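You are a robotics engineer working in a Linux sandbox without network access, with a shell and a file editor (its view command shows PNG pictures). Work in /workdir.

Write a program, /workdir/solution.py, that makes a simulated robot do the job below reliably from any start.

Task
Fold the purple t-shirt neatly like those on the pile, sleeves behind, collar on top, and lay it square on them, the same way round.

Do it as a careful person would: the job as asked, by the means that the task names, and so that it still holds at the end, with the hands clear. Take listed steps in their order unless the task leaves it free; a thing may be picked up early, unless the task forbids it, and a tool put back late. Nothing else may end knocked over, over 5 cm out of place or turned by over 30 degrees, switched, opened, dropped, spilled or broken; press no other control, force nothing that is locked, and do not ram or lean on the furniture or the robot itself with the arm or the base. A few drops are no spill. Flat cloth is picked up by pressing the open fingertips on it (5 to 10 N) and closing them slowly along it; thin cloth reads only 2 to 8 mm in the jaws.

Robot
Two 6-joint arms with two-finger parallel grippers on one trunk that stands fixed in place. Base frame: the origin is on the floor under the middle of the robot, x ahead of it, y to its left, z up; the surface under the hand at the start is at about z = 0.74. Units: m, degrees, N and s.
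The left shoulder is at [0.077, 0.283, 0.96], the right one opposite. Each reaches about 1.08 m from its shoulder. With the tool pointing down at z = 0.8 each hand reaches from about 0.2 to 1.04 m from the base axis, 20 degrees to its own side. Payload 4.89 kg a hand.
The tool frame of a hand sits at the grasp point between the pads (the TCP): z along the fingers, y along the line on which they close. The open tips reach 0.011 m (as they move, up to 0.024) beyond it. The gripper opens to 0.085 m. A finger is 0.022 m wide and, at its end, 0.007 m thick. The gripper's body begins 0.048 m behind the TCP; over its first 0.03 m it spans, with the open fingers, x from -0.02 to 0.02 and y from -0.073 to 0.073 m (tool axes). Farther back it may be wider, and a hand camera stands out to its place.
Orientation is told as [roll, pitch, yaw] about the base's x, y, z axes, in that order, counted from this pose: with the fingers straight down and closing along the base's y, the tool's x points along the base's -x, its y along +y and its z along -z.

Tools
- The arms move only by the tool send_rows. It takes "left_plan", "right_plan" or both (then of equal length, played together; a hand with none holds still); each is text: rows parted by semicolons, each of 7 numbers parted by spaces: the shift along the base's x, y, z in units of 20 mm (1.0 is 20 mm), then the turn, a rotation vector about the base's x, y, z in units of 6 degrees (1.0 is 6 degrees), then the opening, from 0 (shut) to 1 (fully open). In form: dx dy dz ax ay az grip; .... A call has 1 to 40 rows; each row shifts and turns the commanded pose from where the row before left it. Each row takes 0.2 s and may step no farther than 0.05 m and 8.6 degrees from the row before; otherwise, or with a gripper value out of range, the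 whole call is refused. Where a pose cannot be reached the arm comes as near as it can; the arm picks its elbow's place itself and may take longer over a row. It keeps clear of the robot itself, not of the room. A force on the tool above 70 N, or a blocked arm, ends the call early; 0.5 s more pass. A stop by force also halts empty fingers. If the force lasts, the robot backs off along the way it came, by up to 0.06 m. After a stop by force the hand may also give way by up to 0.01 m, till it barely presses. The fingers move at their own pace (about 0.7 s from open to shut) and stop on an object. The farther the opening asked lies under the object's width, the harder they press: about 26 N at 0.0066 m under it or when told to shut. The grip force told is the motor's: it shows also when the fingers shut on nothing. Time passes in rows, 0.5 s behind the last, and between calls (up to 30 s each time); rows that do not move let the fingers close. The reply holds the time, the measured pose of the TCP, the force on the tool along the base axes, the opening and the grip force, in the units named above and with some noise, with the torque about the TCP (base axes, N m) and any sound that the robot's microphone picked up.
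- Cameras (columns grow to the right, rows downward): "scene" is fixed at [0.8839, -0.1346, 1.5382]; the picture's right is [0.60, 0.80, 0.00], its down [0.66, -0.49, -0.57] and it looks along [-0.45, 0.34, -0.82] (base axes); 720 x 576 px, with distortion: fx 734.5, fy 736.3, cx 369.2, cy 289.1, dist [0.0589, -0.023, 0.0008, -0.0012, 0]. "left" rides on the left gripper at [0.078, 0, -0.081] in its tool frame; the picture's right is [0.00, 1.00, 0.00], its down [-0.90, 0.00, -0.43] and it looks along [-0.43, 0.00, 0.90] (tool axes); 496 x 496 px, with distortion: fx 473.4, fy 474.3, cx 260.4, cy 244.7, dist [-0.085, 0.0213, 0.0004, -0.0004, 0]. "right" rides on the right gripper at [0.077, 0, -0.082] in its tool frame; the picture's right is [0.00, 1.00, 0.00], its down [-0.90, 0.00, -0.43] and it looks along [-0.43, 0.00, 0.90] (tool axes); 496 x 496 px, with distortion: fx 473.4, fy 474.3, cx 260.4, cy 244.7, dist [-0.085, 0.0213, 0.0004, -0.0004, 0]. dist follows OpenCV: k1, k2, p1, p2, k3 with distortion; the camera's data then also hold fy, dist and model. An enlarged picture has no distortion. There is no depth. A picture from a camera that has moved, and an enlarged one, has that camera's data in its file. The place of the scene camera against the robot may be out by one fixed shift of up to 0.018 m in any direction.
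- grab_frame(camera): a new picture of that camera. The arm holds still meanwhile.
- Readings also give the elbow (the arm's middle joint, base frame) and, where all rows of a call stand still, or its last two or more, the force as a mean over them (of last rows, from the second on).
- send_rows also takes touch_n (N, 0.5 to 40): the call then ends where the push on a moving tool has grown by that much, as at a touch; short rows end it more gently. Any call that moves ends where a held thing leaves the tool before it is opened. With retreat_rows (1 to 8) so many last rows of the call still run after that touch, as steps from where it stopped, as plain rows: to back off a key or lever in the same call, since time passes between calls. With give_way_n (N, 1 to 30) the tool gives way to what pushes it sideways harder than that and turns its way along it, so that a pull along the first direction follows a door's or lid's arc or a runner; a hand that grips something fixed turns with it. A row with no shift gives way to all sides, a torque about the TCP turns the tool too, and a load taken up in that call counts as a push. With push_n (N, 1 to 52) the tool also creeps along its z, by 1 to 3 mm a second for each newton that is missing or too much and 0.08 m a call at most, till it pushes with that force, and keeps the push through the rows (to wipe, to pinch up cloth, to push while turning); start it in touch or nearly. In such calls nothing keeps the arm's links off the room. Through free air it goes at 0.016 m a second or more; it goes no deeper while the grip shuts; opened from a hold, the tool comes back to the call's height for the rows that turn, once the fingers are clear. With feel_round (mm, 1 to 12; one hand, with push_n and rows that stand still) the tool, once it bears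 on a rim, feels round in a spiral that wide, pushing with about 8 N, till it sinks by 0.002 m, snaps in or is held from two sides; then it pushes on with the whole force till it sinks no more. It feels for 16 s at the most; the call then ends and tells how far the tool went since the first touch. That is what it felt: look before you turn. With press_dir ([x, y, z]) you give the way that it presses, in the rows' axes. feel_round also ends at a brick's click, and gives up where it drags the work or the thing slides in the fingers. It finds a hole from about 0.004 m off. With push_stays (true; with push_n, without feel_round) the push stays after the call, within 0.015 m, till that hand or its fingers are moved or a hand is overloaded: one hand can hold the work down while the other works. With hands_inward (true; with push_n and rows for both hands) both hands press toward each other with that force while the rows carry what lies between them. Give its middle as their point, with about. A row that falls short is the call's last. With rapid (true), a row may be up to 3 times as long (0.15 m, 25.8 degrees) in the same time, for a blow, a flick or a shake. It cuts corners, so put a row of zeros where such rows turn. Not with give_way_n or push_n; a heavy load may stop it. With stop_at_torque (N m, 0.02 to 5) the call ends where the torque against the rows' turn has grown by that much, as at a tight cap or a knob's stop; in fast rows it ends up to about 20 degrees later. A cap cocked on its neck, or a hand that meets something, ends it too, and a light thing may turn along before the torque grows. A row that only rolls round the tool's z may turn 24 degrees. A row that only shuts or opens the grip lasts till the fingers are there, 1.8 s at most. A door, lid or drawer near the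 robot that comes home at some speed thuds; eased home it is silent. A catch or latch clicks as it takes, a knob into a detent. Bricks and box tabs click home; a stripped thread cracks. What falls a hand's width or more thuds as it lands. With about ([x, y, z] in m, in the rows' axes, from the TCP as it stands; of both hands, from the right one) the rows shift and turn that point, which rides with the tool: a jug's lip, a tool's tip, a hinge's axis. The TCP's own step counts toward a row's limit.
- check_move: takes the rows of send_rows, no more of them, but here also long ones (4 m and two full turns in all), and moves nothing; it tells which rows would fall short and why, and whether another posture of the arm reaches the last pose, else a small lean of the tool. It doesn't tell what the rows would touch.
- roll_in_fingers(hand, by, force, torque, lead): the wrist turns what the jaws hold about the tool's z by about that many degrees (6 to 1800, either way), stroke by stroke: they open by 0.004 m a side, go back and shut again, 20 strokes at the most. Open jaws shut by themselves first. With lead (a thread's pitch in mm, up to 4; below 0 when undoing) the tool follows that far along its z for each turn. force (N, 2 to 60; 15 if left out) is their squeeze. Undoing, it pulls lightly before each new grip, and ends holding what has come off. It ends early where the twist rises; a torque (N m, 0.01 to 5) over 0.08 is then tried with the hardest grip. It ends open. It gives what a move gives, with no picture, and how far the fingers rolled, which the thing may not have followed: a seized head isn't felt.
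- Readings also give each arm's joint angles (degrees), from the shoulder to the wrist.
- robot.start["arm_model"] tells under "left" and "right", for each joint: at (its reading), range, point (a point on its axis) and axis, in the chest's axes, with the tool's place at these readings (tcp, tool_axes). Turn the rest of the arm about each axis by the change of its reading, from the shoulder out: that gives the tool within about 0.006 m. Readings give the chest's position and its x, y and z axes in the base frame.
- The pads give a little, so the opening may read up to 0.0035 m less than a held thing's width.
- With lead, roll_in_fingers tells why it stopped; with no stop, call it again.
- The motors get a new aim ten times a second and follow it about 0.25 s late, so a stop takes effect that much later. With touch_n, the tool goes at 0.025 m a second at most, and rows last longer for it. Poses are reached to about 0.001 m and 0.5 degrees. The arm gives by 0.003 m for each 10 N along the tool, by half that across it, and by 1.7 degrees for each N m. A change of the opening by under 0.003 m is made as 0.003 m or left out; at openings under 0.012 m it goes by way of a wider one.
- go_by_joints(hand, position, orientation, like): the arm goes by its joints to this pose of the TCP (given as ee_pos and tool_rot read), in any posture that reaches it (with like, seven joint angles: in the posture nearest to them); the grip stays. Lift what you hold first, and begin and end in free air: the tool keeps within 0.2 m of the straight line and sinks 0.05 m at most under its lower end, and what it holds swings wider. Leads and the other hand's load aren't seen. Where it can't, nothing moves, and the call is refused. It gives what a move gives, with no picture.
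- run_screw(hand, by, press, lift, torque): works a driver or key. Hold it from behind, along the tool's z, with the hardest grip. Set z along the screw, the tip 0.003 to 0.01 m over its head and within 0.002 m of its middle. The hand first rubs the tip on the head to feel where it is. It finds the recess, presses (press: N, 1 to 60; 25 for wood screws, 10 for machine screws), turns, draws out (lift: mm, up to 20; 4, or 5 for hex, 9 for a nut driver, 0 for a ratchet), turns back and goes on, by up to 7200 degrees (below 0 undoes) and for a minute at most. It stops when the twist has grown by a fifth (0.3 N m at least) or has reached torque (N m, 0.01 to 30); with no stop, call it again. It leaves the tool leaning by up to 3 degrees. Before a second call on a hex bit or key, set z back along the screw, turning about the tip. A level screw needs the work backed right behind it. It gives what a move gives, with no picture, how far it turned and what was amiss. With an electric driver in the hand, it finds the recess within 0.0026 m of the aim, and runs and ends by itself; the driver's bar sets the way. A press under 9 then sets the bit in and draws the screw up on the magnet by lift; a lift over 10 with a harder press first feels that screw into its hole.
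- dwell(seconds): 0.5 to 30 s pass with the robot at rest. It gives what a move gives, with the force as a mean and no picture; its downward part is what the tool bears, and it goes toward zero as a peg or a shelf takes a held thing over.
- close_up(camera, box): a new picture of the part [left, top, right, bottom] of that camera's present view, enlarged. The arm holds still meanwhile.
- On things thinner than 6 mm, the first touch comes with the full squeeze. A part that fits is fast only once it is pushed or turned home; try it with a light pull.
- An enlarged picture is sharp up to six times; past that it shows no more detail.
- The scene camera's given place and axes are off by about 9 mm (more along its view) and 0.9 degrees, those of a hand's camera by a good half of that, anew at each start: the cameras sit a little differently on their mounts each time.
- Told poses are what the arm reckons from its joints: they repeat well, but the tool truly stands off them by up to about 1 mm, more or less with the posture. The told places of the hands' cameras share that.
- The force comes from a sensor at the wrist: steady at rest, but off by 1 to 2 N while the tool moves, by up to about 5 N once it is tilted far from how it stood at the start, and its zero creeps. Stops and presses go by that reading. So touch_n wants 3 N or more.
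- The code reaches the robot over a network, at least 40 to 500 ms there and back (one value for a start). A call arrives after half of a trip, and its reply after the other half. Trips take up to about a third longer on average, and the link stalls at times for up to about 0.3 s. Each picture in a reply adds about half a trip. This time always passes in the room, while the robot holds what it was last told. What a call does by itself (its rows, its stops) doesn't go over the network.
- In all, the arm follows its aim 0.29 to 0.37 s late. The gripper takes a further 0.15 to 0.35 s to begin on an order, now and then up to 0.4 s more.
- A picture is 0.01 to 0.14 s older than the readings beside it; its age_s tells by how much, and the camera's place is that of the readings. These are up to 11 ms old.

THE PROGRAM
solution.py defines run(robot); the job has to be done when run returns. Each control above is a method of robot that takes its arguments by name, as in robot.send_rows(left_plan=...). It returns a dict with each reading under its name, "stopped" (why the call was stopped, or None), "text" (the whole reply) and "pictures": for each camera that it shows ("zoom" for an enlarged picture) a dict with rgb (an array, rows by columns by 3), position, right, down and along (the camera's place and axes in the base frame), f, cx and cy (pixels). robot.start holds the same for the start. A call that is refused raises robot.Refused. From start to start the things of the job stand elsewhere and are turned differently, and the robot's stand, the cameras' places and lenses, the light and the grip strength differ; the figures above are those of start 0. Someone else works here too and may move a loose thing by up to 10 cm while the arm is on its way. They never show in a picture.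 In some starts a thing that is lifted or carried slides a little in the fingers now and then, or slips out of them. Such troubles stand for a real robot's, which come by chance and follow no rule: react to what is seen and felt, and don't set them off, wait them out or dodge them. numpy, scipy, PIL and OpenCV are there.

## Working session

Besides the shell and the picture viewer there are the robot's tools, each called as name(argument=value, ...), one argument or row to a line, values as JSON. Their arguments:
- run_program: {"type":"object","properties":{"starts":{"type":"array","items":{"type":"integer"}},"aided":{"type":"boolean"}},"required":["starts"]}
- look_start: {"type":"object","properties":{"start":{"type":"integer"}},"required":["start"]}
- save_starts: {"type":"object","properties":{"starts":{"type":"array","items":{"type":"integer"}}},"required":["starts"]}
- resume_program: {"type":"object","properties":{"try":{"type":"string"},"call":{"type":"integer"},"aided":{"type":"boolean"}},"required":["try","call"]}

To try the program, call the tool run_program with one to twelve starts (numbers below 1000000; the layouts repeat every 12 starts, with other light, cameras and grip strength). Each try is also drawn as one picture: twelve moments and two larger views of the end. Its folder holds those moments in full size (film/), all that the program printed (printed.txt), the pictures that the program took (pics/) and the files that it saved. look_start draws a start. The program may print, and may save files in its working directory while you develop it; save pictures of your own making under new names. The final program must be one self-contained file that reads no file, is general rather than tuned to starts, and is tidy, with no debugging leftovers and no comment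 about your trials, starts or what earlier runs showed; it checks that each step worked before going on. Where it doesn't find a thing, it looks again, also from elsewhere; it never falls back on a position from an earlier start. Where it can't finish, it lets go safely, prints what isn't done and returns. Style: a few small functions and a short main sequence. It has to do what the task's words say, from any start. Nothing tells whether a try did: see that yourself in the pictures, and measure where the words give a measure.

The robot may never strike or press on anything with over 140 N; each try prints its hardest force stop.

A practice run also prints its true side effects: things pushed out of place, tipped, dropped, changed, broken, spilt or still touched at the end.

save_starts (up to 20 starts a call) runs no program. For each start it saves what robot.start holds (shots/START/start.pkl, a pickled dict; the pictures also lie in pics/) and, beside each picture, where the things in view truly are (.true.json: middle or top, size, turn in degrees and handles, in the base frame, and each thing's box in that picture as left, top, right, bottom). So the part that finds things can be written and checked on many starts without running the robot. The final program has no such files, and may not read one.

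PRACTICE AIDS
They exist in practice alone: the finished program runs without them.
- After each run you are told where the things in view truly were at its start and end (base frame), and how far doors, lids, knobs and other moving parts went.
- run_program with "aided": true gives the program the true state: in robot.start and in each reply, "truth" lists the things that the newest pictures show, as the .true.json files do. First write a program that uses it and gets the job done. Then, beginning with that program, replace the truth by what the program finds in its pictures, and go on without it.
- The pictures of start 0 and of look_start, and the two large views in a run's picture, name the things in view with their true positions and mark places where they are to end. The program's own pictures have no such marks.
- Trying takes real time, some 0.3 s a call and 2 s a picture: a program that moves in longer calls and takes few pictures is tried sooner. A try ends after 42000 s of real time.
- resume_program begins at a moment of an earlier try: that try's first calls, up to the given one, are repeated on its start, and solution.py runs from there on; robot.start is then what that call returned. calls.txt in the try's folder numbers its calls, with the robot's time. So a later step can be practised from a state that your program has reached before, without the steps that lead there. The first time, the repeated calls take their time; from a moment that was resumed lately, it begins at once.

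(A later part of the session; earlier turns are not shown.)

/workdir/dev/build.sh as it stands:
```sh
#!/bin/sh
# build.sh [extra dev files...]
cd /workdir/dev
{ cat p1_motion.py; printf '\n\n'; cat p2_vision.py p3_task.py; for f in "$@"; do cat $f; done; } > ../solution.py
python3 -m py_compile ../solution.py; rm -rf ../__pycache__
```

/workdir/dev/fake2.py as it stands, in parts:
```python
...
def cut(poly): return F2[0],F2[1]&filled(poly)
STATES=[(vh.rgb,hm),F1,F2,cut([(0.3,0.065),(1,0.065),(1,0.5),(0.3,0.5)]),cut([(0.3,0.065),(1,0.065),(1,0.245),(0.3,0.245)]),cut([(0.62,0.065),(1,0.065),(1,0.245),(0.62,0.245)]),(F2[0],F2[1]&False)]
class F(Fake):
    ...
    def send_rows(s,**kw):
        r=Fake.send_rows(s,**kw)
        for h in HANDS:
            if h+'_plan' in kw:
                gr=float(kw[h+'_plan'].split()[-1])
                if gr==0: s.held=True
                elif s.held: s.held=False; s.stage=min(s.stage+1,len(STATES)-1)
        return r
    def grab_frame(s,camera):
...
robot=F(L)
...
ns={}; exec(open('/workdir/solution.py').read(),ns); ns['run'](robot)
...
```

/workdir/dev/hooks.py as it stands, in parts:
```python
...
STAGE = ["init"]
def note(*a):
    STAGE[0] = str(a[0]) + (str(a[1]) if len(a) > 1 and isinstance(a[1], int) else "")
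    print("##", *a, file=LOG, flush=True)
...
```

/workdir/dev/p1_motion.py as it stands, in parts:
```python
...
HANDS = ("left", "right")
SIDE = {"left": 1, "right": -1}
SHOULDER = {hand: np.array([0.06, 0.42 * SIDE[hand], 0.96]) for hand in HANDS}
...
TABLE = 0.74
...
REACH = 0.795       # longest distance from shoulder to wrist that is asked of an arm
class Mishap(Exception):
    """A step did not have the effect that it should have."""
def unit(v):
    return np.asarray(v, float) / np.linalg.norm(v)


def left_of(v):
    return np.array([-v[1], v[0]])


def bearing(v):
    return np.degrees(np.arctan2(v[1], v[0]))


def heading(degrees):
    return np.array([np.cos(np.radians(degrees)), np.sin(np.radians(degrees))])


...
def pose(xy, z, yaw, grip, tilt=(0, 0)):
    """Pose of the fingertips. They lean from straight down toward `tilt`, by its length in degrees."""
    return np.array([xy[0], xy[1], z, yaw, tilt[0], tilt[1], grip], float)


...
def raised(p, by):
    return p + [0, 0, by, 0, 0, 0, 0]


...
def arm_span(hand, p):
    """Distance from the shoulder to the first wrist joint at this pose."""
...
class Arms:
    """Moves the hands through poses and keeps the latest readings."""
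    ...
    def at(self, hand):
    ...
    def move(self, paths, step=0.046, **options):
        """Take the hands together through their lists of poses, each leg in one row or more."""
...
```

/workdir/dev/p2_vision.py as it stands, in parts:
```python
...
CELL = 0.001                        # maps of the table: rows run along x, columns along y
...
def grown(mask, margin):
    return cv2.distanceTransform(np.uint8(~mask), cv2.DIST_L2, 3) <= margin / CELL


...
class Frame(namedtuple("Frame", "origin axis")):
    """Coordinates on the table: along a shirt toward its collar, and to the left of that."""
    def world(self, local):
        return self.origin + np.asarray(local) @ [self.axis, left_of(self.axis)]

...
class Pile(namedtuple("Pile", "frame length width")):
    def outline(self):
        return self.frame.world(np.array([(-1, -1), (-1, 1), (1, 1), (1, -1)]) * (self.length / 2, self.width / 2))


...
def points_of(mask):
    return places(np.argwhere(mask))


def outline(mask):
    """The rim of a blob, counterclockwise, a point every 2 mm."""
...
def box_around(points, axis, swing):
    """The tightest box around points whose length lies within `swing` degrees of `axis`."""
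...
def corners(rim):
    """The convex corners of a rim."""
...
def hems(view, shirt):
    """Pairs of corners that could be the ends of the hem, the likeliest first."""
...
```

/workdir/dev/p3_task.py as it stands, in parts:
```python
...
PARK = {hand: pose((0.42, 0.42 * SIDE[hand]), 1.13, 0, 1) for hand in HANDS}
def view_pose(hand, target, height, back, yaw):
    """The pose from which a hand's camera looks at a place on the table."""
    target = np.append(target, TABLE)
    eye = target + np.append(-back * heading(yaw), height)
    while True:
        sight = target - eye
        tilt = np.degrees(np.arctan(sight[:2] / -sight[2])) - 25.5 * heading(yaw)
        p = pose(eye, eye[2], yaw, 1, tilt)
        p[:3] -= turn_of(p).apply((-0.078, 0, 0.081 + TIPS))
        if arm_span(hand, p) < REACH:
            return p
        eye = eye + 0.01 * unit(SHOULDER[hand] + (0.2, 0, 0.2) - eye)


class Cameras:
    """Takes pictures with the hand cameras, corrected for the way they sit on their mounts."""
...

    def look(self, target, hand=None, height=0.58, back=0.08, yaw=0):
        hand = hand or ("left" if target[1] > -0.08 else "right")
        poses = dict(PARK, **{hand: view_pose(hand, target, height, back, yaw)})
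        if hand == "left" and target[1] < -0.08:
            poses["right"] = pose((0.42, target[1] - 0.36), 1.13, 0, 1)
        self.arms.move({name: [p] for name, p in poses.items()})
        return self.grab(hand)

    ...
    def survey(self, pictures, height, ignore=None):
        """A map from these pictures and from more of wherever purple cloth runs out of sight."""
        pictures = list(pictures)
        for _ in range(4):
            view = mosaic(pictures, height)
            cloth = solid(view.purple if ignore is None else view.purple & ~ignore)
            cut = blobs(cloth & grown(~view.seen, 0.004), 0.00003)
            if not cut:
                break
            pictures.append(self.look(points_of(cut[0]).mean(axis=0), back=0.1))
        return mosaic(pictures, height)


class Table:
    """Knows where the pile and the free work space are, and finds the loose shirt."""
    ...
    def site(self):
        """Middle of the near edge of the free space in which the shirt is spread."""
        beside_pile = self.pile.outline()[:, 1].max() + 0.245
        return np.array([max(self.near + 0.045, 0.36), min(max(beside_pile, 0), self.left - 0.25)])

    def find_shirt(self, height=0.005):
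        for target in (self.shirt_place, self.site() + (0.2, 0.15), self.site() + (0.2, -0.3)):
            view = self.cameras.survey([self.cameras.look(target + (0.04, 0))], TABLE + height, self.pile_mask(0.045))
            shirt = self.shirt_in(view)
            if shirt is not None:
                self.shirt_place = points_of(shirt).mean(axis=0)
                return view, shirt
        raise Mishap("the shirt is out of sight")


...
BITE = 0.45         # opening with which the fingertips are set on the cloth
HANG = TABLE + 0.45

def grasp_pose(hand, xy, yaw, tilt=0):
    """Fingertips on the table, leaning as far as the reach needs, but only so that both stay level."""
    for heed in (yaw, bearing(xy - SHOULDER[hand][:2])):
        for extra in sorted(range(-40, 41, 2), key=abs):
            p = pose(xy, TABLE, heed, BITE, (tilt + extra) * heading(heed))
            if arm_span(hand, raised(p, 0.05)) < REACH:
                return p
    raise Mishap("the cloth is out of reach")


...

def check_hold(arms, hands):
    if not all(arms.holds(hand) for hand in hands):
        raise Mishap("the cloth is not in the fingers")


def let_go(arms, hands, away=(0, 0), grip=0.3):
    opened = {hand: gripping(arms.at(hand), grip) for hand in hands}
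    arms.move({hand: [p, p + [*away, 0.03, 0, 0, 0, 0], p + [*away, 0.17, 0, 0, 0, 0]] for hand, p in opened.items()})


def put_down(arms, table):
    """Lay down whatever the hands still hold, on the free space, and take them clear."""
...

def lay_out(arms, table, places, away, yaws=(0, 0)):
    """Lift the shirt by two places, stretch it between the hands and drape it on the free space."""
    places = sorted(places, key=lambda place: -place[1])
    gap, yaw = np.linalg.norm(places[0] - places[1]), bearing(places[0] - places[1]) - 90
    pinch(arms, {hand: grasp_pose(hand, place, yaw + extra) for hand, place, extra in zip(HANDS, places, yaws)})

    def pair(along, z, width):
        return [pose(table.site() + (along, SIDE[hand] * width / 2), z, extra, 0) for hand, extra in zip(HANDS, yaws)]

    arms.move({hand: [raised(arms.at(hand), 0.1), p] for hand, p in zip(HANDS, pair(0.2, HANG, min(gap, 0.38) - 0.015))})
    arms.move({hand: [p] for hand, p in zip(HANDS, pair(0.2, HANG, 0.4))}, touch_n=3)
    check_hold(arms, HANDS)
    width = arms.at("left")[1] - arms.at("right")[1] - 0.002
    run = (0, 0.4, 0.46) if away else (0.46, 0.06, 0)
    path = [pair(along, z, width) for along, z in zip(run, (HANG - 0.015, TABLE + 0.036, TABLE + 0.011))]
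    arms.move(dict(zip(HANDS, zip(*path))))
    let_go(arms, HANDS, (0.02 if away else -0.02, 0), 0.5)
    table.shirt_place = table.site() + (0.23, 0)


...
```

View /tmp/a.png

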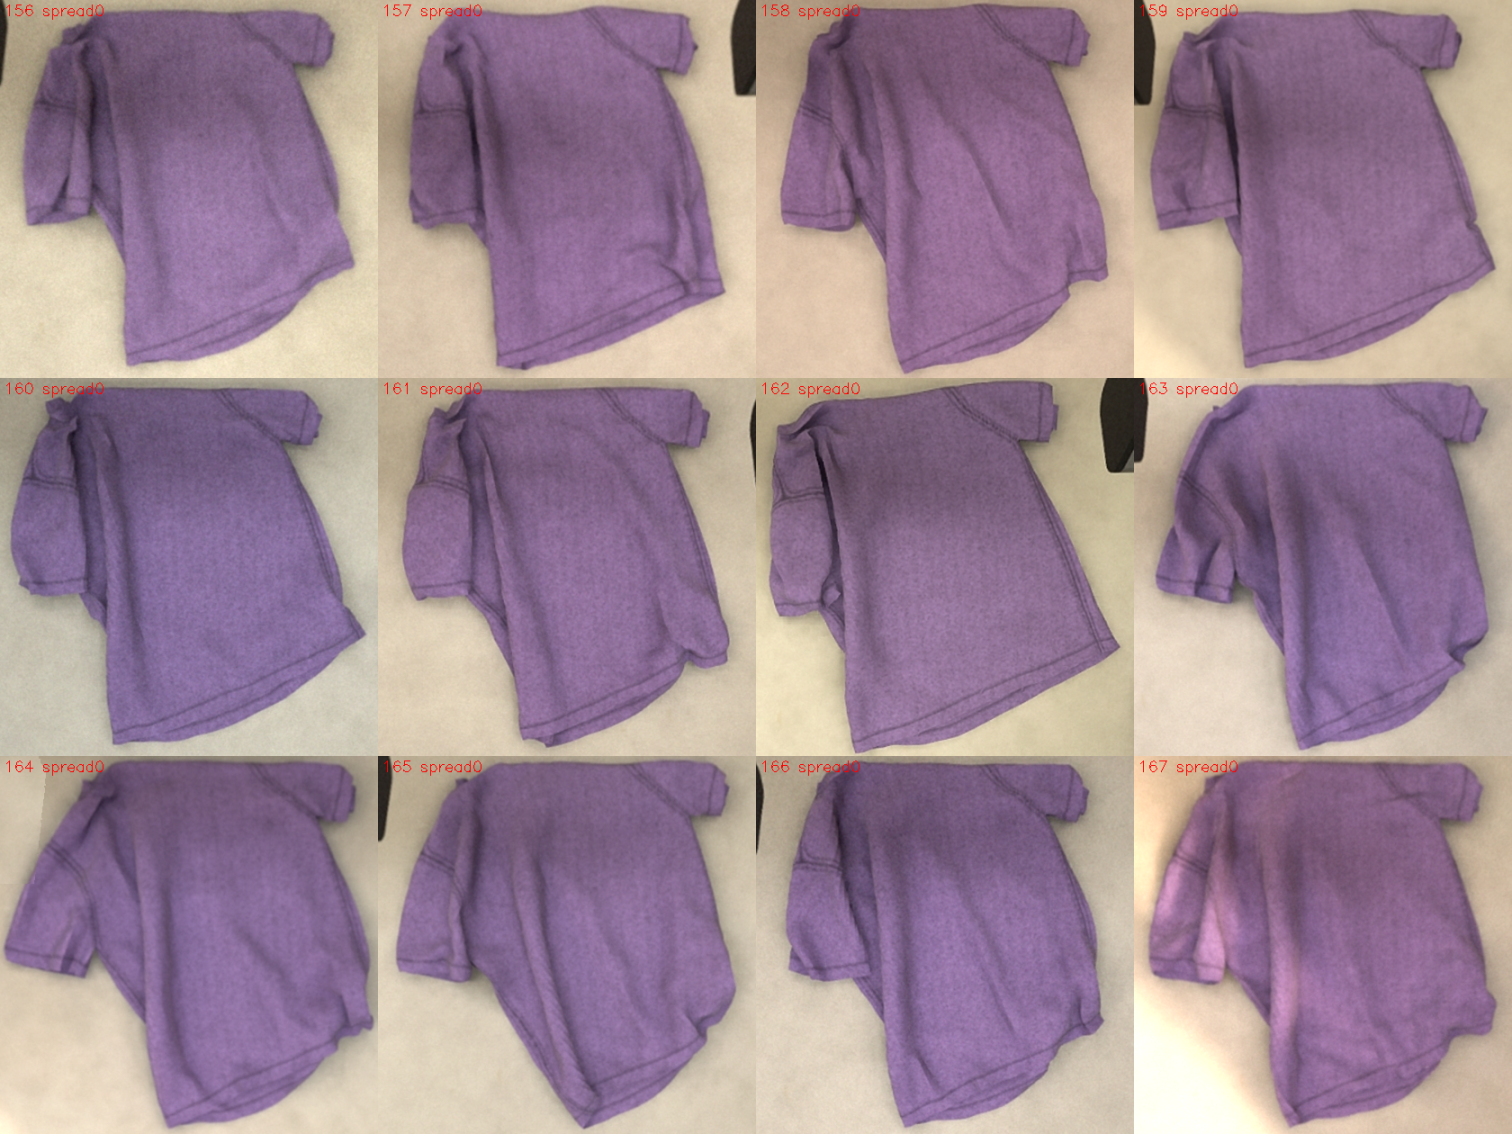

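```bash
cd /workdir/dev; python3 - <<'E'
s=open('p3_task.py').read()
s=s.replace("eye = eye + 0.01 * unit(SHOULDER[hand] + (0.2, 0, 0.2) - eye)","eye = eye + 0.01 * unit(SHOULDER[hand] + (0.2, 0, 0.3) - eye)")
s=s.replace("height=0.58, back=0.08, yaw=0","height=0.6, back=0.1, yaw=0").replace("self.cameras.look(target + (0.04, 0))","self.cameras.look(target)")
s=s.replace("self.look(points_of(cut[0]).mean(axis=0), back=0.1)","self.look(points_of(cut[0]).mean(axis=0))")
s=s[:s.index("def grasp_pose(")]+'''Grasp = namedtuple("Grasp", "pose sweep")


def grasp_at(hand, xy, yaw, sweep=(0, 0), opening=BITE):
    """Fingertips on the table, leaning as far as the reach needs, but only so that both stay level."""
    for turn in (yaw, bearing(xy - SHOULDER[hand][:2])):
        for tilt in sorted(range(-40, 41, 2), key=abs):
            p = pose(xy, TABLE, turn, opening, tilt * heading(turn))
            if arm_span(hand, raised(p, 0.05)) < REACH:
                return Grasp(p, np.asarray(sweep))
    raise Mishap("the cloth is out of reach")


def edge_grasp(hand, edge, inward, about_yaw, depth=0.0, opening=BITE):
    """One finger on the cloth, the other beside its edge."""
    yaw = about_yaw + (bearing(inward) - about_yaw) % 180 - 90
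    return grasp_at(hand, edge + (EDGE_IN + depth) * inward, yaw, SWEEP * opening / BITE * inward, opening)


def pinch(arms, grasps, thickness=0.008):
    """Press the open fingertips on the cloth and close them slowly along it."""
    paths = {hand: [raised(grasp.pose, z) for z in (0.16, thickness + 0.025, thickness)] for hand, grasp in grasps.items()}
    arms.move({hand: paths.get(hand, [PARK[hand]] * 3) for hand in HANDS})
    shares = [0] * 3 + list(np.linspace(0, 1, 7)[1:]) + [1, 1]
    arms.move({hand: [arms.at(hand) + [*share * grasp.sweep, 0, 0.8 * (i % 2), 0, 0, -share * arms.grip[hand]]
                      for i, share in enumerate(shares)] for hand, grasp in grasps.items()}, push_n=7)
    check_hold(arms, grasps)


'''+s[s.index("def check_hold("):s.index("def lay_out(")]+'''def lay_out(arms, table, places, away):
    """Lift the shirt by two places, stretch it between the hands and drape it on the free space."""
    places = sorted(places, key=lambda place: -place[1])
    gap, yaw = np.linalg.norm(places[0] - places[1]), bearing(places[0] - places[1]) - 90
    pinch(arms, {hand: grasp_at(hand, place, yaw) for hand, place in zip(HANDS, places)})

    def pair(along, z, width):
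        return [pose(table.site() + (along, SIDE[hand] * width / 2), z, 0, 0) for hand in HANDS]

    arms.move({hand: [raised(arms.at(hand), 0.1), p] for hand, p in zip(HANDS, pair(0.2, HANG, min(gap, 0.38) - 0.015))})
    arms.move({hand: [p] for hand, p in zip(HANDS, pair(0.2, HANG, 0.4))}, touch_n=3)
    check_hold(arms, HANDS)
    width = arms.at("left")[1] - arms.at("right")[1] - 0.002
    run = (0, 0.4, 0.46) if away else (0.47, 0.07, 0.01)
    path = [pair(along, z, width) for along, z in zip(run, (HANG - 0.015, TABLE + 0.036, TABLE + 0.011))]
    arms.move(dict(zip(HANDS, zip(*path))))
    let_go(arms, HANDS, (0.02 if away else -0.02, 0), 0.5)
    table.shirt_place = table.site() + (0.25, 0)


def face_up(view, shirt):
    return np.sum(shirt & ~view.purple & ~grown(~shirt, 0.01)) * CELL ** 2 > 0.0008


def spread(arms, table):
    """Drape the shirt until it lies flat on its face; returns its frame."""
    for attempt in range(ROUNDS):
        view, shirt = table.find_shirt()
        hem = next(iter(hems(view, shirt)), None)
        note("spread", attempt, hem and np.round(hem[2:], 3), face_up(view, shirt))
        if hem and hem.fit > 0.8 and abs(hem.frame.axis[0]) > 0.9 and not face_up(view, shirt):
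            return shirt_frame(shirt, hem.frame), shirt
        if hem and hem.score > 0.85:
            places = [corner.place + 0.015 * corner.inward for corner in hem.corners]
            lay_out(arms, table, places, face_up(view, shirt) == (hem.frame.axis[0] > 0))
        else:
            tips = max(itertools.combinations(corners(outline(shirt)), 2),
                       key=lambda pair: np.linalg.norm(pair[0].place - pair[1].place) - 0.001 * (pair[0].angle + pair[1].angle))
            lay_out(arms, table, [tip.place + 0.021 * tip.inward for tip in tips], True)
    raise Mishap("the shirt did not come to lie flat")


def collar_of(shirt, frame):
    points = points_of(shirt)
    along = frame.local(points)[:, 0]
    return points[along > along.max() - 0.03].mean(axis=0)


def shirt_frame(shirt, frame):
    """The frame from the middle of the hem through the middles of the body and the collar."""
    points = points_of(shirt)[::3]
    waist = points[abs(frame.local(points)[:, 0] - 0.11) < 0.08].mean(axis=0)
    frame = Frame(waist, unit(collar_of(shirt, frame) - waist))
    return Frame(frame.world((np.percentile(frame.local(points)[:, 0], 0.6), 0)), frame.axis)


def forward_yaw(frame):
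    return bearing(frame.axis * frame.axis[0])


def cuff_of(frame, shirt, side):
    """The outer end of a sleeve and the way from there up the sleeve."""
    rim = outline(shirt)
    local = frame.local(rim) * (1, side)
    index = np.argmax(np.where(local[:, 0] > 0.21, local @ (-0.25, 1), -1))
    inward = unit(np.roll(rim, 10, axis=0)[index] + np.roll(rim, -10, axis=0)[index] - 2 * rim[index])
    up = unit(frame.world((0.37, side * 0.13)) - rim[index])
    return rim[index] + CUFF_SIDE * (inward - up * (inward @ up)), up


def stretch_sleeves(arms, frame, shirt):
    """Draw both sleeves out by their cuffs till the chest is taut."""
    sides = {hand: SIDE[hand] * np.sign(frame.axis[0]) for hand in HANDS}
    cuffs = {hand: cuff_of(frame, shirt, side) for hand, side in sides.items()}
    pinch(arms, {hand: edge_grasp(hand, *cuffs[hand], forward_yaw(frame) - 45 * side) for hand, side in sides.items()})

    def out(across):
        return {hand: [pose(frame.world((0.335, side * across)), TABLE + 0.012, forward_yaw(frame) - 15 * side, 0)]
                for hand, side in sides.items()}

    arms.move({hand: [raised(arms.at(hand), 0.02), *path] for hand, path in out(0.175).items()}, 0.02)
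    arms.move(out(0.235), touch_n=3)
    check_hold(arms, HANDS)
    let_go(arms, HANDS)


def turn_over(arms, grasps, goals, yaws, tilt):
    """Pinch the cloth and carry it over in a low arch to the goals."""
    pinch(arms, grasps)
    paths = {}
    for hand, goal in goals.items():
        start = arms.at(hand)
        way = goal - start[:2]
        end = pose(goal, TABLE + 0.018, yaws[hand], 0, -tilt * unit(way))
        paths[hand] = [raised(start + (end - start) * (1 - np.cos(turn)) / 2, 0.36 * np.linalg.norm(way) * np.sin(turn))
                       for turn in np.linspace(0, np.pi, 11)[1:]]
    arms.move(paths)
    check_hold(arms, grasps)
    let_go(arms, grasps, 0.015 * unit(way))


def fold_side(arms, frame, shirt, side, half_width):
    """Fold one side with its sleeve onto the back."""
    rim = frame.local(outline(shirt)) * (1, side)
    inward, yaw = -side * left_of(frame.axis), forward_yaw(frame)
    corner = rim[np.argmax(np.where(abs(rim[:, 0] - 0.018) < 0.004, rim[:, 1], -1))]
    edges = [(frame.world(corner * (1, side)), inward, corner)]
    if SLEEVE == "bulge":
        cuff = rim[np.argmax(rim @ (0.45, 1))] - (0.012, 0)
        edges.append((frame.world(cuff * (1, side)), inward, cuff - (0, 0.015)))
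    else:
        cuff, up = cuff_of(frame, shirt, side)
        edges.append((cuff, up, (0.39, 0.118) + np.linalg.norm(frame.local(cuff) * (1, side) - (0.39, 0.118)) * heading(118)))
    edges = dict(zip(HANDS, sorted(edges, key=lambda edge: -edge[0][0])))
    grasps = {hand: edge_grasp(hand, edge, way, yaw - 45 * side * (way is not inward)) for hand, (edge, way, _) in edges.items()}
    goals = {hand: frame.world((flat[0], side * (2 * half_width - flat[1] + SIDE_SHORT))) for hand, (_, _, flat) in edges.items()}
    note("side", side, edges, goals, frame)
    turn_over(arms, grasps, goals, {hand: yaw + 15 * side * (way is not inward) for hand, (_, way, _) in edges.items()}, SIDE_TILT)


def fold_hem(arms, frame, shirt, length):
    """Fold the lower half onto the back of the upper one."""
    local = frame.local(points_of(shirt))
    top = np.percentile(local[:, 0], 99.9)
    middle = np.percentile(local[abs(local[:, 0] - 0.03) < 0.02, 1], [99, 1]).mean()
    grasps, goals = {}, {}
    for hand in HANDS:
        across = middle + 0.066 * SIDE[hand] * np.sign(frame.axis[0])
        hem = np.percentile(local[abs(local[:, 1] - across) < 0.011, 0], 0.7)
        grasps[hand] = edge_grasp(hand, frame.world((hem, across)), frame.axis, forward_yaw(frame) - 90 * SIDE[hand])
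        goals[hand] = frame.world((2 * (top - length) - hem - HEM_SHORT, across - middle))
    note("hem", top, middle, goals, frame)
    turn_over(arms, grasps, goals, {hand: grasp.pose[3] for hand, grasp in grasps.items()}, HEM_TILT)


def stack(arms, table, frame, shirt):
    """Lift the folded shirt by its fold and drape it on the pile, collar first and face up."""
    box, length, width = box_around(points_of(shirt)[::5], frame.axis, 10)
    note("bundle", length, width, bearing(box.axis), box)
    pile = table.pile
    turned = 90 if box.axis[0] > 0 else -90
    pinch(arms, {"right": edge_grasp("right", box.world((-length / 2, 0)), box.axis, forward_yaw(box) + turned, *CARRY)}, 0.015)
    start, yaw = arms.at("right"), bearing(pile.frame.axis) - 90
    arms.move({"right": [pose(box.world((-0.3 * length, 0)), TABLE + 0.5 * length, start[3], 0),
                         pose(box.world((0.2 * length, 0)), TABLE + length + 0.02, start[3], 0),
                         pose(box.world((0.3 * length, 0)), table.pile_top + length + 0.04, start[3], 0)]})
    check_hold(arms, ["right"])
    path = [(0.5, 0.03, 1, 0.04), (0.5, 0.03, 1, 0.0), (0.5, -0.03, 1, -0.035), (0, 0, 0.58, 0), (-0.3, 0, 0.26, 0), (-0.5, 0.014, 0, 0.02)]
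    path = [pose(pile.frame.world((a * length + b + 0.003, 0)), table.pile_top + c * length + d, yaw, 0,
                 CARRY_TILT * (1 - c) * pile.frame.axis) for a, b, c, d in path]
    arms.move({"right": path[:1]})
    check_hold(arms, ["right"])
    arms.move({"right": path[1:4]}, 0.025)
    check_hold(arms, ["right"])
    arms.move({"right": path[4:]}, 0.025)
    check_hold(arms, ["right"])
    let_go(arms, ["right"], -0.015 * pile.frame.axis)


def run(robot):
    arms = Arms(robot)
    table = Table(Cameras(arms))
    note("table", table.pile, table.pile_top, table.near, table.left, table.site())
    for attempt in range(2):
        try:
            frame, shirt = spread(arms, table)
            break
        except Mishap as mishap:
            note("mishap", mishap)
            if "flat" in str(mishap):
                return
            put_down(arms, table)
    else:
        return
    try:
        if STRETCH:
            note("sleeves")
            stretch_sleeves(arms, frame, shirt)
            view, shirt = table.find_shirt()
            frame = shirt_frame(shirt, frame)
        for side in (-1, 1):
            collar = collar_of(shirt, frame)
            fold_side(arms, frame, shirt, side, table.pile.width / 2 + 0.003)
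            view, shirt = table.find_shirt(0.008)
            frame = Frame(frame.origin + collar_of(shirt, frame) - collar, frame.axis)
        fold_hem(arms, frame, shirt, table.pile.length + 0.01)
        view, shirt = table.find_shirt(0.012)
        stack(arms, table, frame, shirt)
        note("done")
        for height, back in ((0.45, 0.02), (0.25, 0.25)):
            table.cameras.look(table.pile.frame.origin, "right", height, back)
        table.cameras.look(table.pile.frame.origin, "right", 0.2, 0.25, -80)
    except Mishap as mishap:
        note("mishap", mishap)
        let_go(arms, HANDS)
        table.find_shirt()
'''
open('p3_task.py','w').write(s)
E
cat > var2.py <<'E'
k = K % 12
ROUNDS = 4
STRETCH = k % 3 != 0
SLEEVE = "bulge" if k % 6 == 3 or k == 6 else "cuff"
EDGE_IN, SWEEP, SIDE_SHORT, HEM_SHORT = [(0.009, 0, 0.016, 0.050), (0.002, 0.015, 0.016, 0.040)][k % 2]
CUFF_SIDE = 0.012
SIDE_TILT = 25 if k < 6 else 40
HEM_TILT = 0 if k % 4 < 2 else 25
CARRY = [(0, 0.45), (0.008, 0.45), (0.004, 0.7)][k // 4]
CARRY_TILT = 15 * (k // 2 % 2)
_ch = check_hold
def check_hold(arms, hands):
    if STAGE[0][:4] in ("slee", "bund"):
        old = STAGE[0]; STAGE[0] = old + "hold"
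        for cam in ["scene", *hands] if old == "bundle" else hands:
            arms.robot.grab_frame(camera=cam)
        STAGE[0] = old
    _ch(arms, hands)
E
./build.sh hooks.py var2.py; for l in 0 1 2 3 5 8 9; do echo == $l; python3 fake2.py $l 2>&1 | grep -v 'side\|## hem\|table' | cut -c1-100 | sed 's/np.float64//g' | tail -4; done; grep -A45 'spread 2' /tmp/fake_start9/log.txt | grep -v '\] \[\]' | sed 's/F=\[0.0, 0.0, 0.0\]//g' | cut -c1-170;  grep -A45 'spread 2' /tmp/fake_start8/log.txt | grep -v '\] \[\]' | sed 's/F=\[0.0, 0.0, 0.0\]//g' | cut -c1-170
```

```text
== 0
## spread 2 [0.308 0.942 1.439] False
## bundle 0.20460867523627801 0.17784069372972325 -1.2098399091309526 Frame(origin=array([0.710717  
## done
[92 send11 t=155.1 real=5] l: [0.42, 0.4
== 1
    slices_having_nans = np.isnan(arr[-1, ...])
                                  ~~~^^^^^^^^^
IndexError: index -1 is out of bounds for axis 0 with size 0

== 2
    slices_having_nans = np.isnan(arr[-1, ...])
                                  ~~~^^^^^^^^^
IndexError: index -1 is out of bounds for axis 0 with size 0

== 3
## spread 2 [0.31  0.941 1.435] False
## bundle 0.20502640124932425 0.17770850006406935 0.34065071098513594 Frame(origin=array([0.7592175 
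## done
[92 send11 t=154.1 real=5] l: [0.42, 0.4
== 5
    slices_having_nans = np.isnan(arr[-1, ...])
                                  ~~~^^^^^^^^^
IndexError: index -1 is out of bounds for axis 0 with size 0

== 8
    slices_having_nans = np.isnan(arr[-1, ...])
                                  ~~~^^^^^^^^^
IndexError: index -1 is out of bounds for axis 0 with size 0

== 9
## spread 2 [0.309 0.942 1.44 ] False
## bundle 0.20399554038626055 0.17837903938262403 -0.5831582971282737 Frame(origin=array([0.71253391
## done
[92 send11 t=156.1 real=5] l: [0.42, 0.4
## spread 2 [0.309 0.942 1.44 ] False
## side -1 {'left': (array([ 0.69912773, -0.03492238]), array([-0.01600122,  0.99987197]), array([0.30236047, 0.20982905])), 'right': (array([0.41604811, 0.03202126]), ar
[53 send16 t=84.9 real=4] l: [0.699, -0.033, 0.772] [0, 0, 1]  w=0.038250000000000006 r: [0.416, 0.034, 0.772] [0, 0, 1]  w=0.038250000000000006 
[54 send11 t=87.8 real=4] l: [0.699, -0.018, 0.772] [0, 0, 1]  w=0.004 r: [0.416, 0.049, 0.772] [0, 0, 1]  w=0.004 
[55 send10 t=90.5 real=4] l: [0.695, 0.215, 0.776] [-40, 0, 1]  w=0.004 r: [0.414, 0.154, 0.776] [-40, 0, 1]  w=0.004 
[56 send6 t=92.4 real=4] l: [0.695, 0.23, 0.946] [-40, 0, 1]  w=0.025500000000000002 r: [0.414, 0.169, 0.946] [-40, 0, 1]  w=0.025500000000000002 
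[57 send14 t=95.9 real=4] l: [0.554, 0.185, 1.241] [0, 16, 0]  w=0.085 r: [0.42, -0.42, 1.154] [0, 0, 0]  w=0.085 
## side 1 {'left': (array([0.73749092, 0.36530292]), array([ 0.01600122, -0.99987197]), array([0.34816308, 0.16003452])), 'right': (array([0.40662046, 0.34699228]), array
[59 send22 t=101.0 real=4] l: [0.738, 0.363, 0.772] [0, 0, 1]  w=0.038250000000000006 r: [0.407, 0.345, 0.772] [0, 0, 1]  w=0.038250000000000006 
[60 send11 t=103.9 real=4] l: [0.738, 0.348, 0.772] [0, 0, 1]  w=0.004 r: [0.407, 0.33, 0.772] [0, 0, 1]  w=0.004 
[61 send10 t=106.6 real=4] l: [0.74, 0.215, 0.776] [40, 0, 1]  w=0.004 r: [0.409, 0.208, 0.776] [40, 0, 1]  w=0.004 
[62 send6 t=108.5 real=4] l: [0.74, 0.2, 0.946] [40, 0, 1]  w=0.025500000000000002 r: [0.409, 0.193, 0.946] [40, 0, 1]  w=0.025500000000000002 
[63 send15 t=112.2 real=4] l: [0.554, 0.225, 1.241] [0, 16, 0]  w=0.085 r: [0.42, -0.42, 1.154] [0, 0, 0]  w=0.085 
## hem 0.43109499286172703 0.004834261001379771 {'left': array([0.75903734, 0.25664729]), 'right': array([0.76802704, 0.12477425])} Frame(origin=array([0.39152938, 0.1847
[65 send17 t=116.3 real=4] l: [0.401, 0.256, 0.772] [0, 0, -89]  w=0.038250000000000006 r: [0.396, 0.124, 0.772] [0, 0, 91]  w=0.038250000000000006 
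[66 send11 t=119.2 real=4] l: [0.416, 0.256, 0.772] [0, 0, -89]  w=0.004 r: [0.411, 0.124, 0.772] [0, 0, 91]  w=0.004 
[67 send16 t=123.1 real=4] l: [0.759, 0.257, 0.782] [0, 0, -89]  w=0.004 r: [0.768, 0.125, 0.782] [0, 0, 91]  w=0.004 
[68 send6 t=125.0 real=4] l: [0.774, 0.257, 0.952] [0, 0, -89]  w=0.025500000000000002 r: [0.781, 0.123, 0.952] [-6, -4, 91]  w=0.025500000000000002 
[69 send15 t=128.7 real=4] l: [0.555, 0.19, 1.241] [0, 16, 0]  w=0.085 r: [0.42, -0.42, 1.154] [0, 0, 0]  w=0.085 
## bundle 0.20399554038626055 0.17837903938262403 -0.5831582971282737 Frame(origin=array([0.71253391, 0.19039482]), axis=array([ 0.9999482 , -0.01017786]))
[71 send19 t=133.2 real=5] l: [0.42, 0.42, 1.154] [0, 0, 0]  w=0.085 r: [0.616, 0.191, 0.779] [0, 0, 89]  w=0.0595 
[72 send11 t=136.1 real=5] r: [0.64, 0.191, 0.779] [0, 0, 89]  w=0.004 
[75 send8 t=138.4 real=5] r: [0.768, 0.184, 1.04] [-15, -13, 91]  w=0.004 
[78 send18 t=142.7 real=5] r: [0.685, -0.113, 1.042] [0, 0, -56]  w=0.004 
[81 send9 t=145.2 real=5] r: [0.576, -0.186, 0.916] [0, 0, -56]  w=0.004 
[84 send6 t=147.1 real=5] r: [0.503, -0.236, 0.818] [0, 0, -56]  w=0.004 
[87 send6 t=149.0 real=5] r: [0.49, -0.244, 0.988] [0, 0, -56]  w=0.025500000000000002 
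## done
[88 send8 t=151.3 real=5] l: [0.42, 0.42, 1.154] [0, 0, 0]  w=0.085 r: [0.593, -0.188, 1.085] [0, 23, 0]  w=0.085 
[90 send6 t=153.2 real=5] l: [0.42, 0.42, 1.154] [0, 0, 0]  w=0.085 r: [0.424, -0.188, 0.94] [0, -20, 0]  w=0.085 
[92 send11 t=156.1 real=5] l: [0.42, 0.42, 1.154] [0, 0, 0]  w=0.085 r: [0.551, -0.046, 0.903] [4, -27, -81]  w=0.085 
## spread 2 [0.308 0.941 1.44 ] False
## sleeves
[53 send20 t=84.5 real=4] l: [0.632, 0.191, 0.772] [0, 0, -126]  w=0.038250000000000006 r: [0.663, -0.207, 0.772] [0, 0, -33]  w=0.038250000000000006 
[54 send11 t=87.4 real=4] l: [0.632, 0.191, 0.772] [0, 0, -126]  w=0.004 r: [0.663, -0.207, 0.772] [0, 0, -33]  w=0.004 
[57 send16 t=91.3 real=4] l: [0.686, 0.18, 0.776] [0, 0, -14]  w=0.004 r: [0.692, -0.169, 0.776] [0, 0, 16]  w=0.004 
[58 send2 t=92.4 real=4] l: [0.685, 0.24, 0.776] [0, 0, -14]  w=0.004 r: [0.693, -0.229, 0.776] [0, 0, 16]  w=0.004 
[61 send6 t=94.3 real=4] l: [0.685, 0.24, 0.946] [0, 0, -14]  w=0.025500000000000002 r: [0.693, -0.229, 0.946] [0, 0, 16]  w=0.025500000000000002 
[62 send10 t=97.0 real=4] l: [0.514, 0.0, 1.241] [0, 16, 0]  w=0.085 r: [0.42, -0.42, 1.154] [0, 0, 0]  w=0.085 
## side -1 {'left': (array([ 0.55989295, -0.07431259]), array([ 0.98688948, -0.16139751]), array([0.30591183, 0.27614685])), 'right': (array([ 0.3624018, -0.086    ]), ar
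[64 send15 t=100.7 real=4] l: [0.569, -0.076, 0.772] [0, 0, 81]  w=0.038250000000000006 r: [0.363, -0.077, 0.772] [0, 0, -4]  w=0.038250000000000006 
[65 send11 t=103.6 real=4] l: [0.569, -0.076, 0.772] [0, 0, 81]  w=0.004 r: [0.363, -0.077, 0.772] [0, 0, -4]  w=0.004 
[66 send18 t=107.9 real=4] l: [0.676, 0.111, 0.776] [-40, 7, -22]  w=0.004 r: [0.368, -0.009, 0.776] [-40, 0, -4]  w=0.004 
[67 send6 t=109.8 real=4] l: [0.677, 0.126, 0.946] [-40, 7, -22]  w=0.025500000000000002 r: [0.37, 0.006, 0.946] [-40, 0, -4]  w=0.025500000000000002 
[68 send11 t=112.7 real=4] l: [0.515, 0.04, 1.241] [0, 16, 0]  w=0.085 r: [0.42, -0.42, 1.154] [0, 0, 0]  w=0.085 
## side 1 {'left': (array([0.57541546, 0.08487154]), array([0.954071  , 0.29958058]), array([0.30318671, 0.28127205])), 'right': (array([0.38020128, 0.09599028]), array([
[70 send17 t=116.8 real=4] l: [0.584, 0.088, 0.772] [0, 0, -73]  w=0.038250000000000006 r: [0.38, 0.087, 0.772] [0, 0, -4]  w=0.038250000000000006 
[71 send11 t=119.7 real=4] l: [0.584, 0.088, 0.772] [0, 0, -73]  w=0.004 r: [0.38, 0.087, 0.772] [0, 0, -4]  w=0.004 
[72 send16 t=123.6 real=4] l: [0.656, -0.07, 0.778] [33, 4, 12]  w=0.004 r: [0.389, 0.208, 0.776] [-40, 0, -4]  w=0.004 
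[73 send6 t=125.5 real=4] l: [0.656, -0.054, 0.949] [29, 1, 11]  w=0.025500000000000002 r: [0.389, 0.222, 0.947] [-36, -2, -4]  w=0.025500000000000002 
[74 send15 t=129.2 real=4] l: [0.515, 0.005, 1.241] [0, 16, 0]  w=0.085 r: [0.42, -0.42, 1.154] [0, 0, 0]  w=0.085 
Traceback (most recent call last):
  File "<string>", line 812, in run
  File "<string>", line 763, in run
  File "<string>", line 702, in fold_hem
```

```bash
cd /workdir/dev; python3 - <<'E'
s=open('p3_task.py').read()
s=s.replace("forward_yaw(frame) - 45 * side)","forward_yaw(frame) + 45 * side)").replace("forward_yaw(frame) - 15 * side, 0)","forward_yaw(frame) + 20 * side, 0)")
s=s.replace("yaw - 45 * side * (way is not inward)","yaw + 45 * side * (way is not inward)").replace("yaw + 15 * side * (way is not inward)","yaw - 15 * side * (way is not inward)")
s=s.replace("pose(box.world((0.2 * length, 0)), TABLE + length + 0.02","pose(box.world((0.05 * length, 0)), TABLE + length + 0.01").replace("pose(box.world((0.3 * length, 0)), table.pile_top","pose(box.world((0.1 * length, 0)), table.pile_top")
open('p3_task.py','w').write(s)
s=open('var2.py').read()
s=s.replace("[(0.009, 0, 0.016, 0.050), (0.002, 0.015, 0.016, 0.040)]","[(0.009, 0, 0.024, 0.050), (0.002, 0.015, 0.008, 0.035)]")
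open('var2.py','w').write(s)
s=open('fake2.py').read()
s=s.replace("elif s.held: s.held=False; s.stage=min(s.stage+1,len(STATES)-1)","elif s.held: s.held=False; s.stage=min(s.stage+(not ns['STAGE'][0].startswith('slee')),len(STATES)-1)")
open('fake2.py','w').write(s)
E
./build.sh hooks.py var2.py; for l in 0 1 2 5 7 8 10; do echo == $l; python3 fake2.py $l 2>&1 | grep -v 'side\|## hem\|table' | cut -c1-100 | sed 's/np.float64//g' | tail -2; done;  grep -A25 'spread 2' /tmp/fake_start1/log.txt | grep -v '\] \[\]' | sed 's/F=\[0.0, 0.0, 0.0\]//g; s/w=[0-9.]*//g' | cut -c1-130
```

```text
== 0
## done
[92 send11 t=153.1 real=5] l: [0.42, 0.4
== 1
## done
[103 send11 t=174.7 real=6] l: [0.42, 0.
== 2
## done
[103 send11 t=172.3 real=5] l: [0.42, 0.
== 5
## done
[105 send11 t=174.8 real=6] l: [0.42, 0.
== 7
## done
[105 send11 t=171.6 real=6] l: [0.42, 0.
== 8
## done
[105 send11 t=173.2 real=6] l: [0.42, 0.
== 10
## done
[105 send11 t=172.0 real=6] l: [0.42, 0.
## spread 2 [0.307 0.941 1.441] False
## sleeves
[53 send18 t=86.3 real=4] l: [0.764, 0.397, 0.772] [0, 0, 54]   r: [0.798, -0.011, 0.772] [0, 0, -32]   
[54 send11 t=89.2 real=4] l: [0.776, 0.389, 0.772] [0, 0, 54]   r: [0.806, 0.001, 0.772] [0, 0, -32]   
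[57 send7 t=91.3 real=4] l: [0.824, 0.382, 0.776] [0, 0, 21]   r: [0.829, 0.032, 0.776] [0, 0, -19]   
[58 send2 t=92.4 real=4] l: [0.824, 0.442, 0.776] [0, 0, 21]   r: [0.83, -0.028, 0.776] [0, 0, -19]   
[61 send6 t=94.3 real=4] l: [0.824, 0.442, 0.946] [0, 0, 21]   r: [0.83, -0.028, 0.946] [0, 0, -19]   
[62 send14 t=97.8 real=4] l: [0.645, 0.207, 1.239] [0, 15, 0]   r: [0.42, -0.42, 1.154] [0, 0, 0]   
## side -1 {'left': (array([ 0.79205188, -0.00908094]), array([0.5611716 , 0.82769948]), array([0.32370852, 0.24267614])), 'right'
[64 send16 t=101.7 real=4] l: [0.793, -0.007, 0.772] [0, 0, -34]   r: [0.517, 0.051, 0.772] [0, 0, 2]   
[65 send11 t=104.6 real=4] l: [0.802, 0.005, 0.772] [0, 0, -34]   r: [0.516, 0.066, 0.772] [0, 0, 2]   
[66 send12 t=107.7 real=4] l: [0.812, 0.272, 0.78] [-24, 8, 16]   r: [0.512, 0.17, 0.78] [-25, 0, 2]   
[67 send6 t=109.6 real=4] l: [0.812, 0.287, 0.95] [-24, 8, 16]   r: [0.511, 0.185, 0.95] [-25, 0, 2]   
[68 send14 t=113.1 real=4] l: [0.646, 0.207, 1.239] [0, 15, 0]   r: [0.42, -0.42, 1.154] [0, 0, 0]   
## side 1 {'left': (array([0.76303568, 0.39674522]), array([ 0.82621991, -0.56334773]), array([0.3298216 , 0.23117911])), 'right':
[70 send22 t=118.2 real=5] l: [0.765, 0.396, 0.772] [0, 0, 56]   r: [0.504, 0.363, 0.772] [0, -2, 2]   
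[71 send11 t=121.1 real=5] l: [0.777, 0.387, 0.772] [0, 0, 56]   r: [0.505, 0.348, 0.772] [0, -2, 2]   
[72 send14 t=124.6 real=5] l: [0.822, 0.166, 0.78] [23, 10, -11]   r: [0.51, 0.221, 0.78] [25, 0, 2]   
[73 send6 t=126.5 real=5] l: [0.823, 0.15, 0.95] [23, 10, -11]   r: [0.511, 0.206, 0.95] [25, 0, 2]   
[74 send15 t=130.2 real=5] l: [0.653, 0.242, 1.241] [0, 16, 0]   r: [0.42, -0.42, 1.154] [0, 0, 0]   
```

```bash
cd /workdir/dev; sed -i 's/max() + 0.245/max() + 0.275/' p3_task.py; ./build.sh hooks.py var2.py; python3 fake2.py 1 | tail -2 | cut -c1-80
```

```text
## done
[103 send11 t=174.9 real=6] l: [0.42, 0.
```

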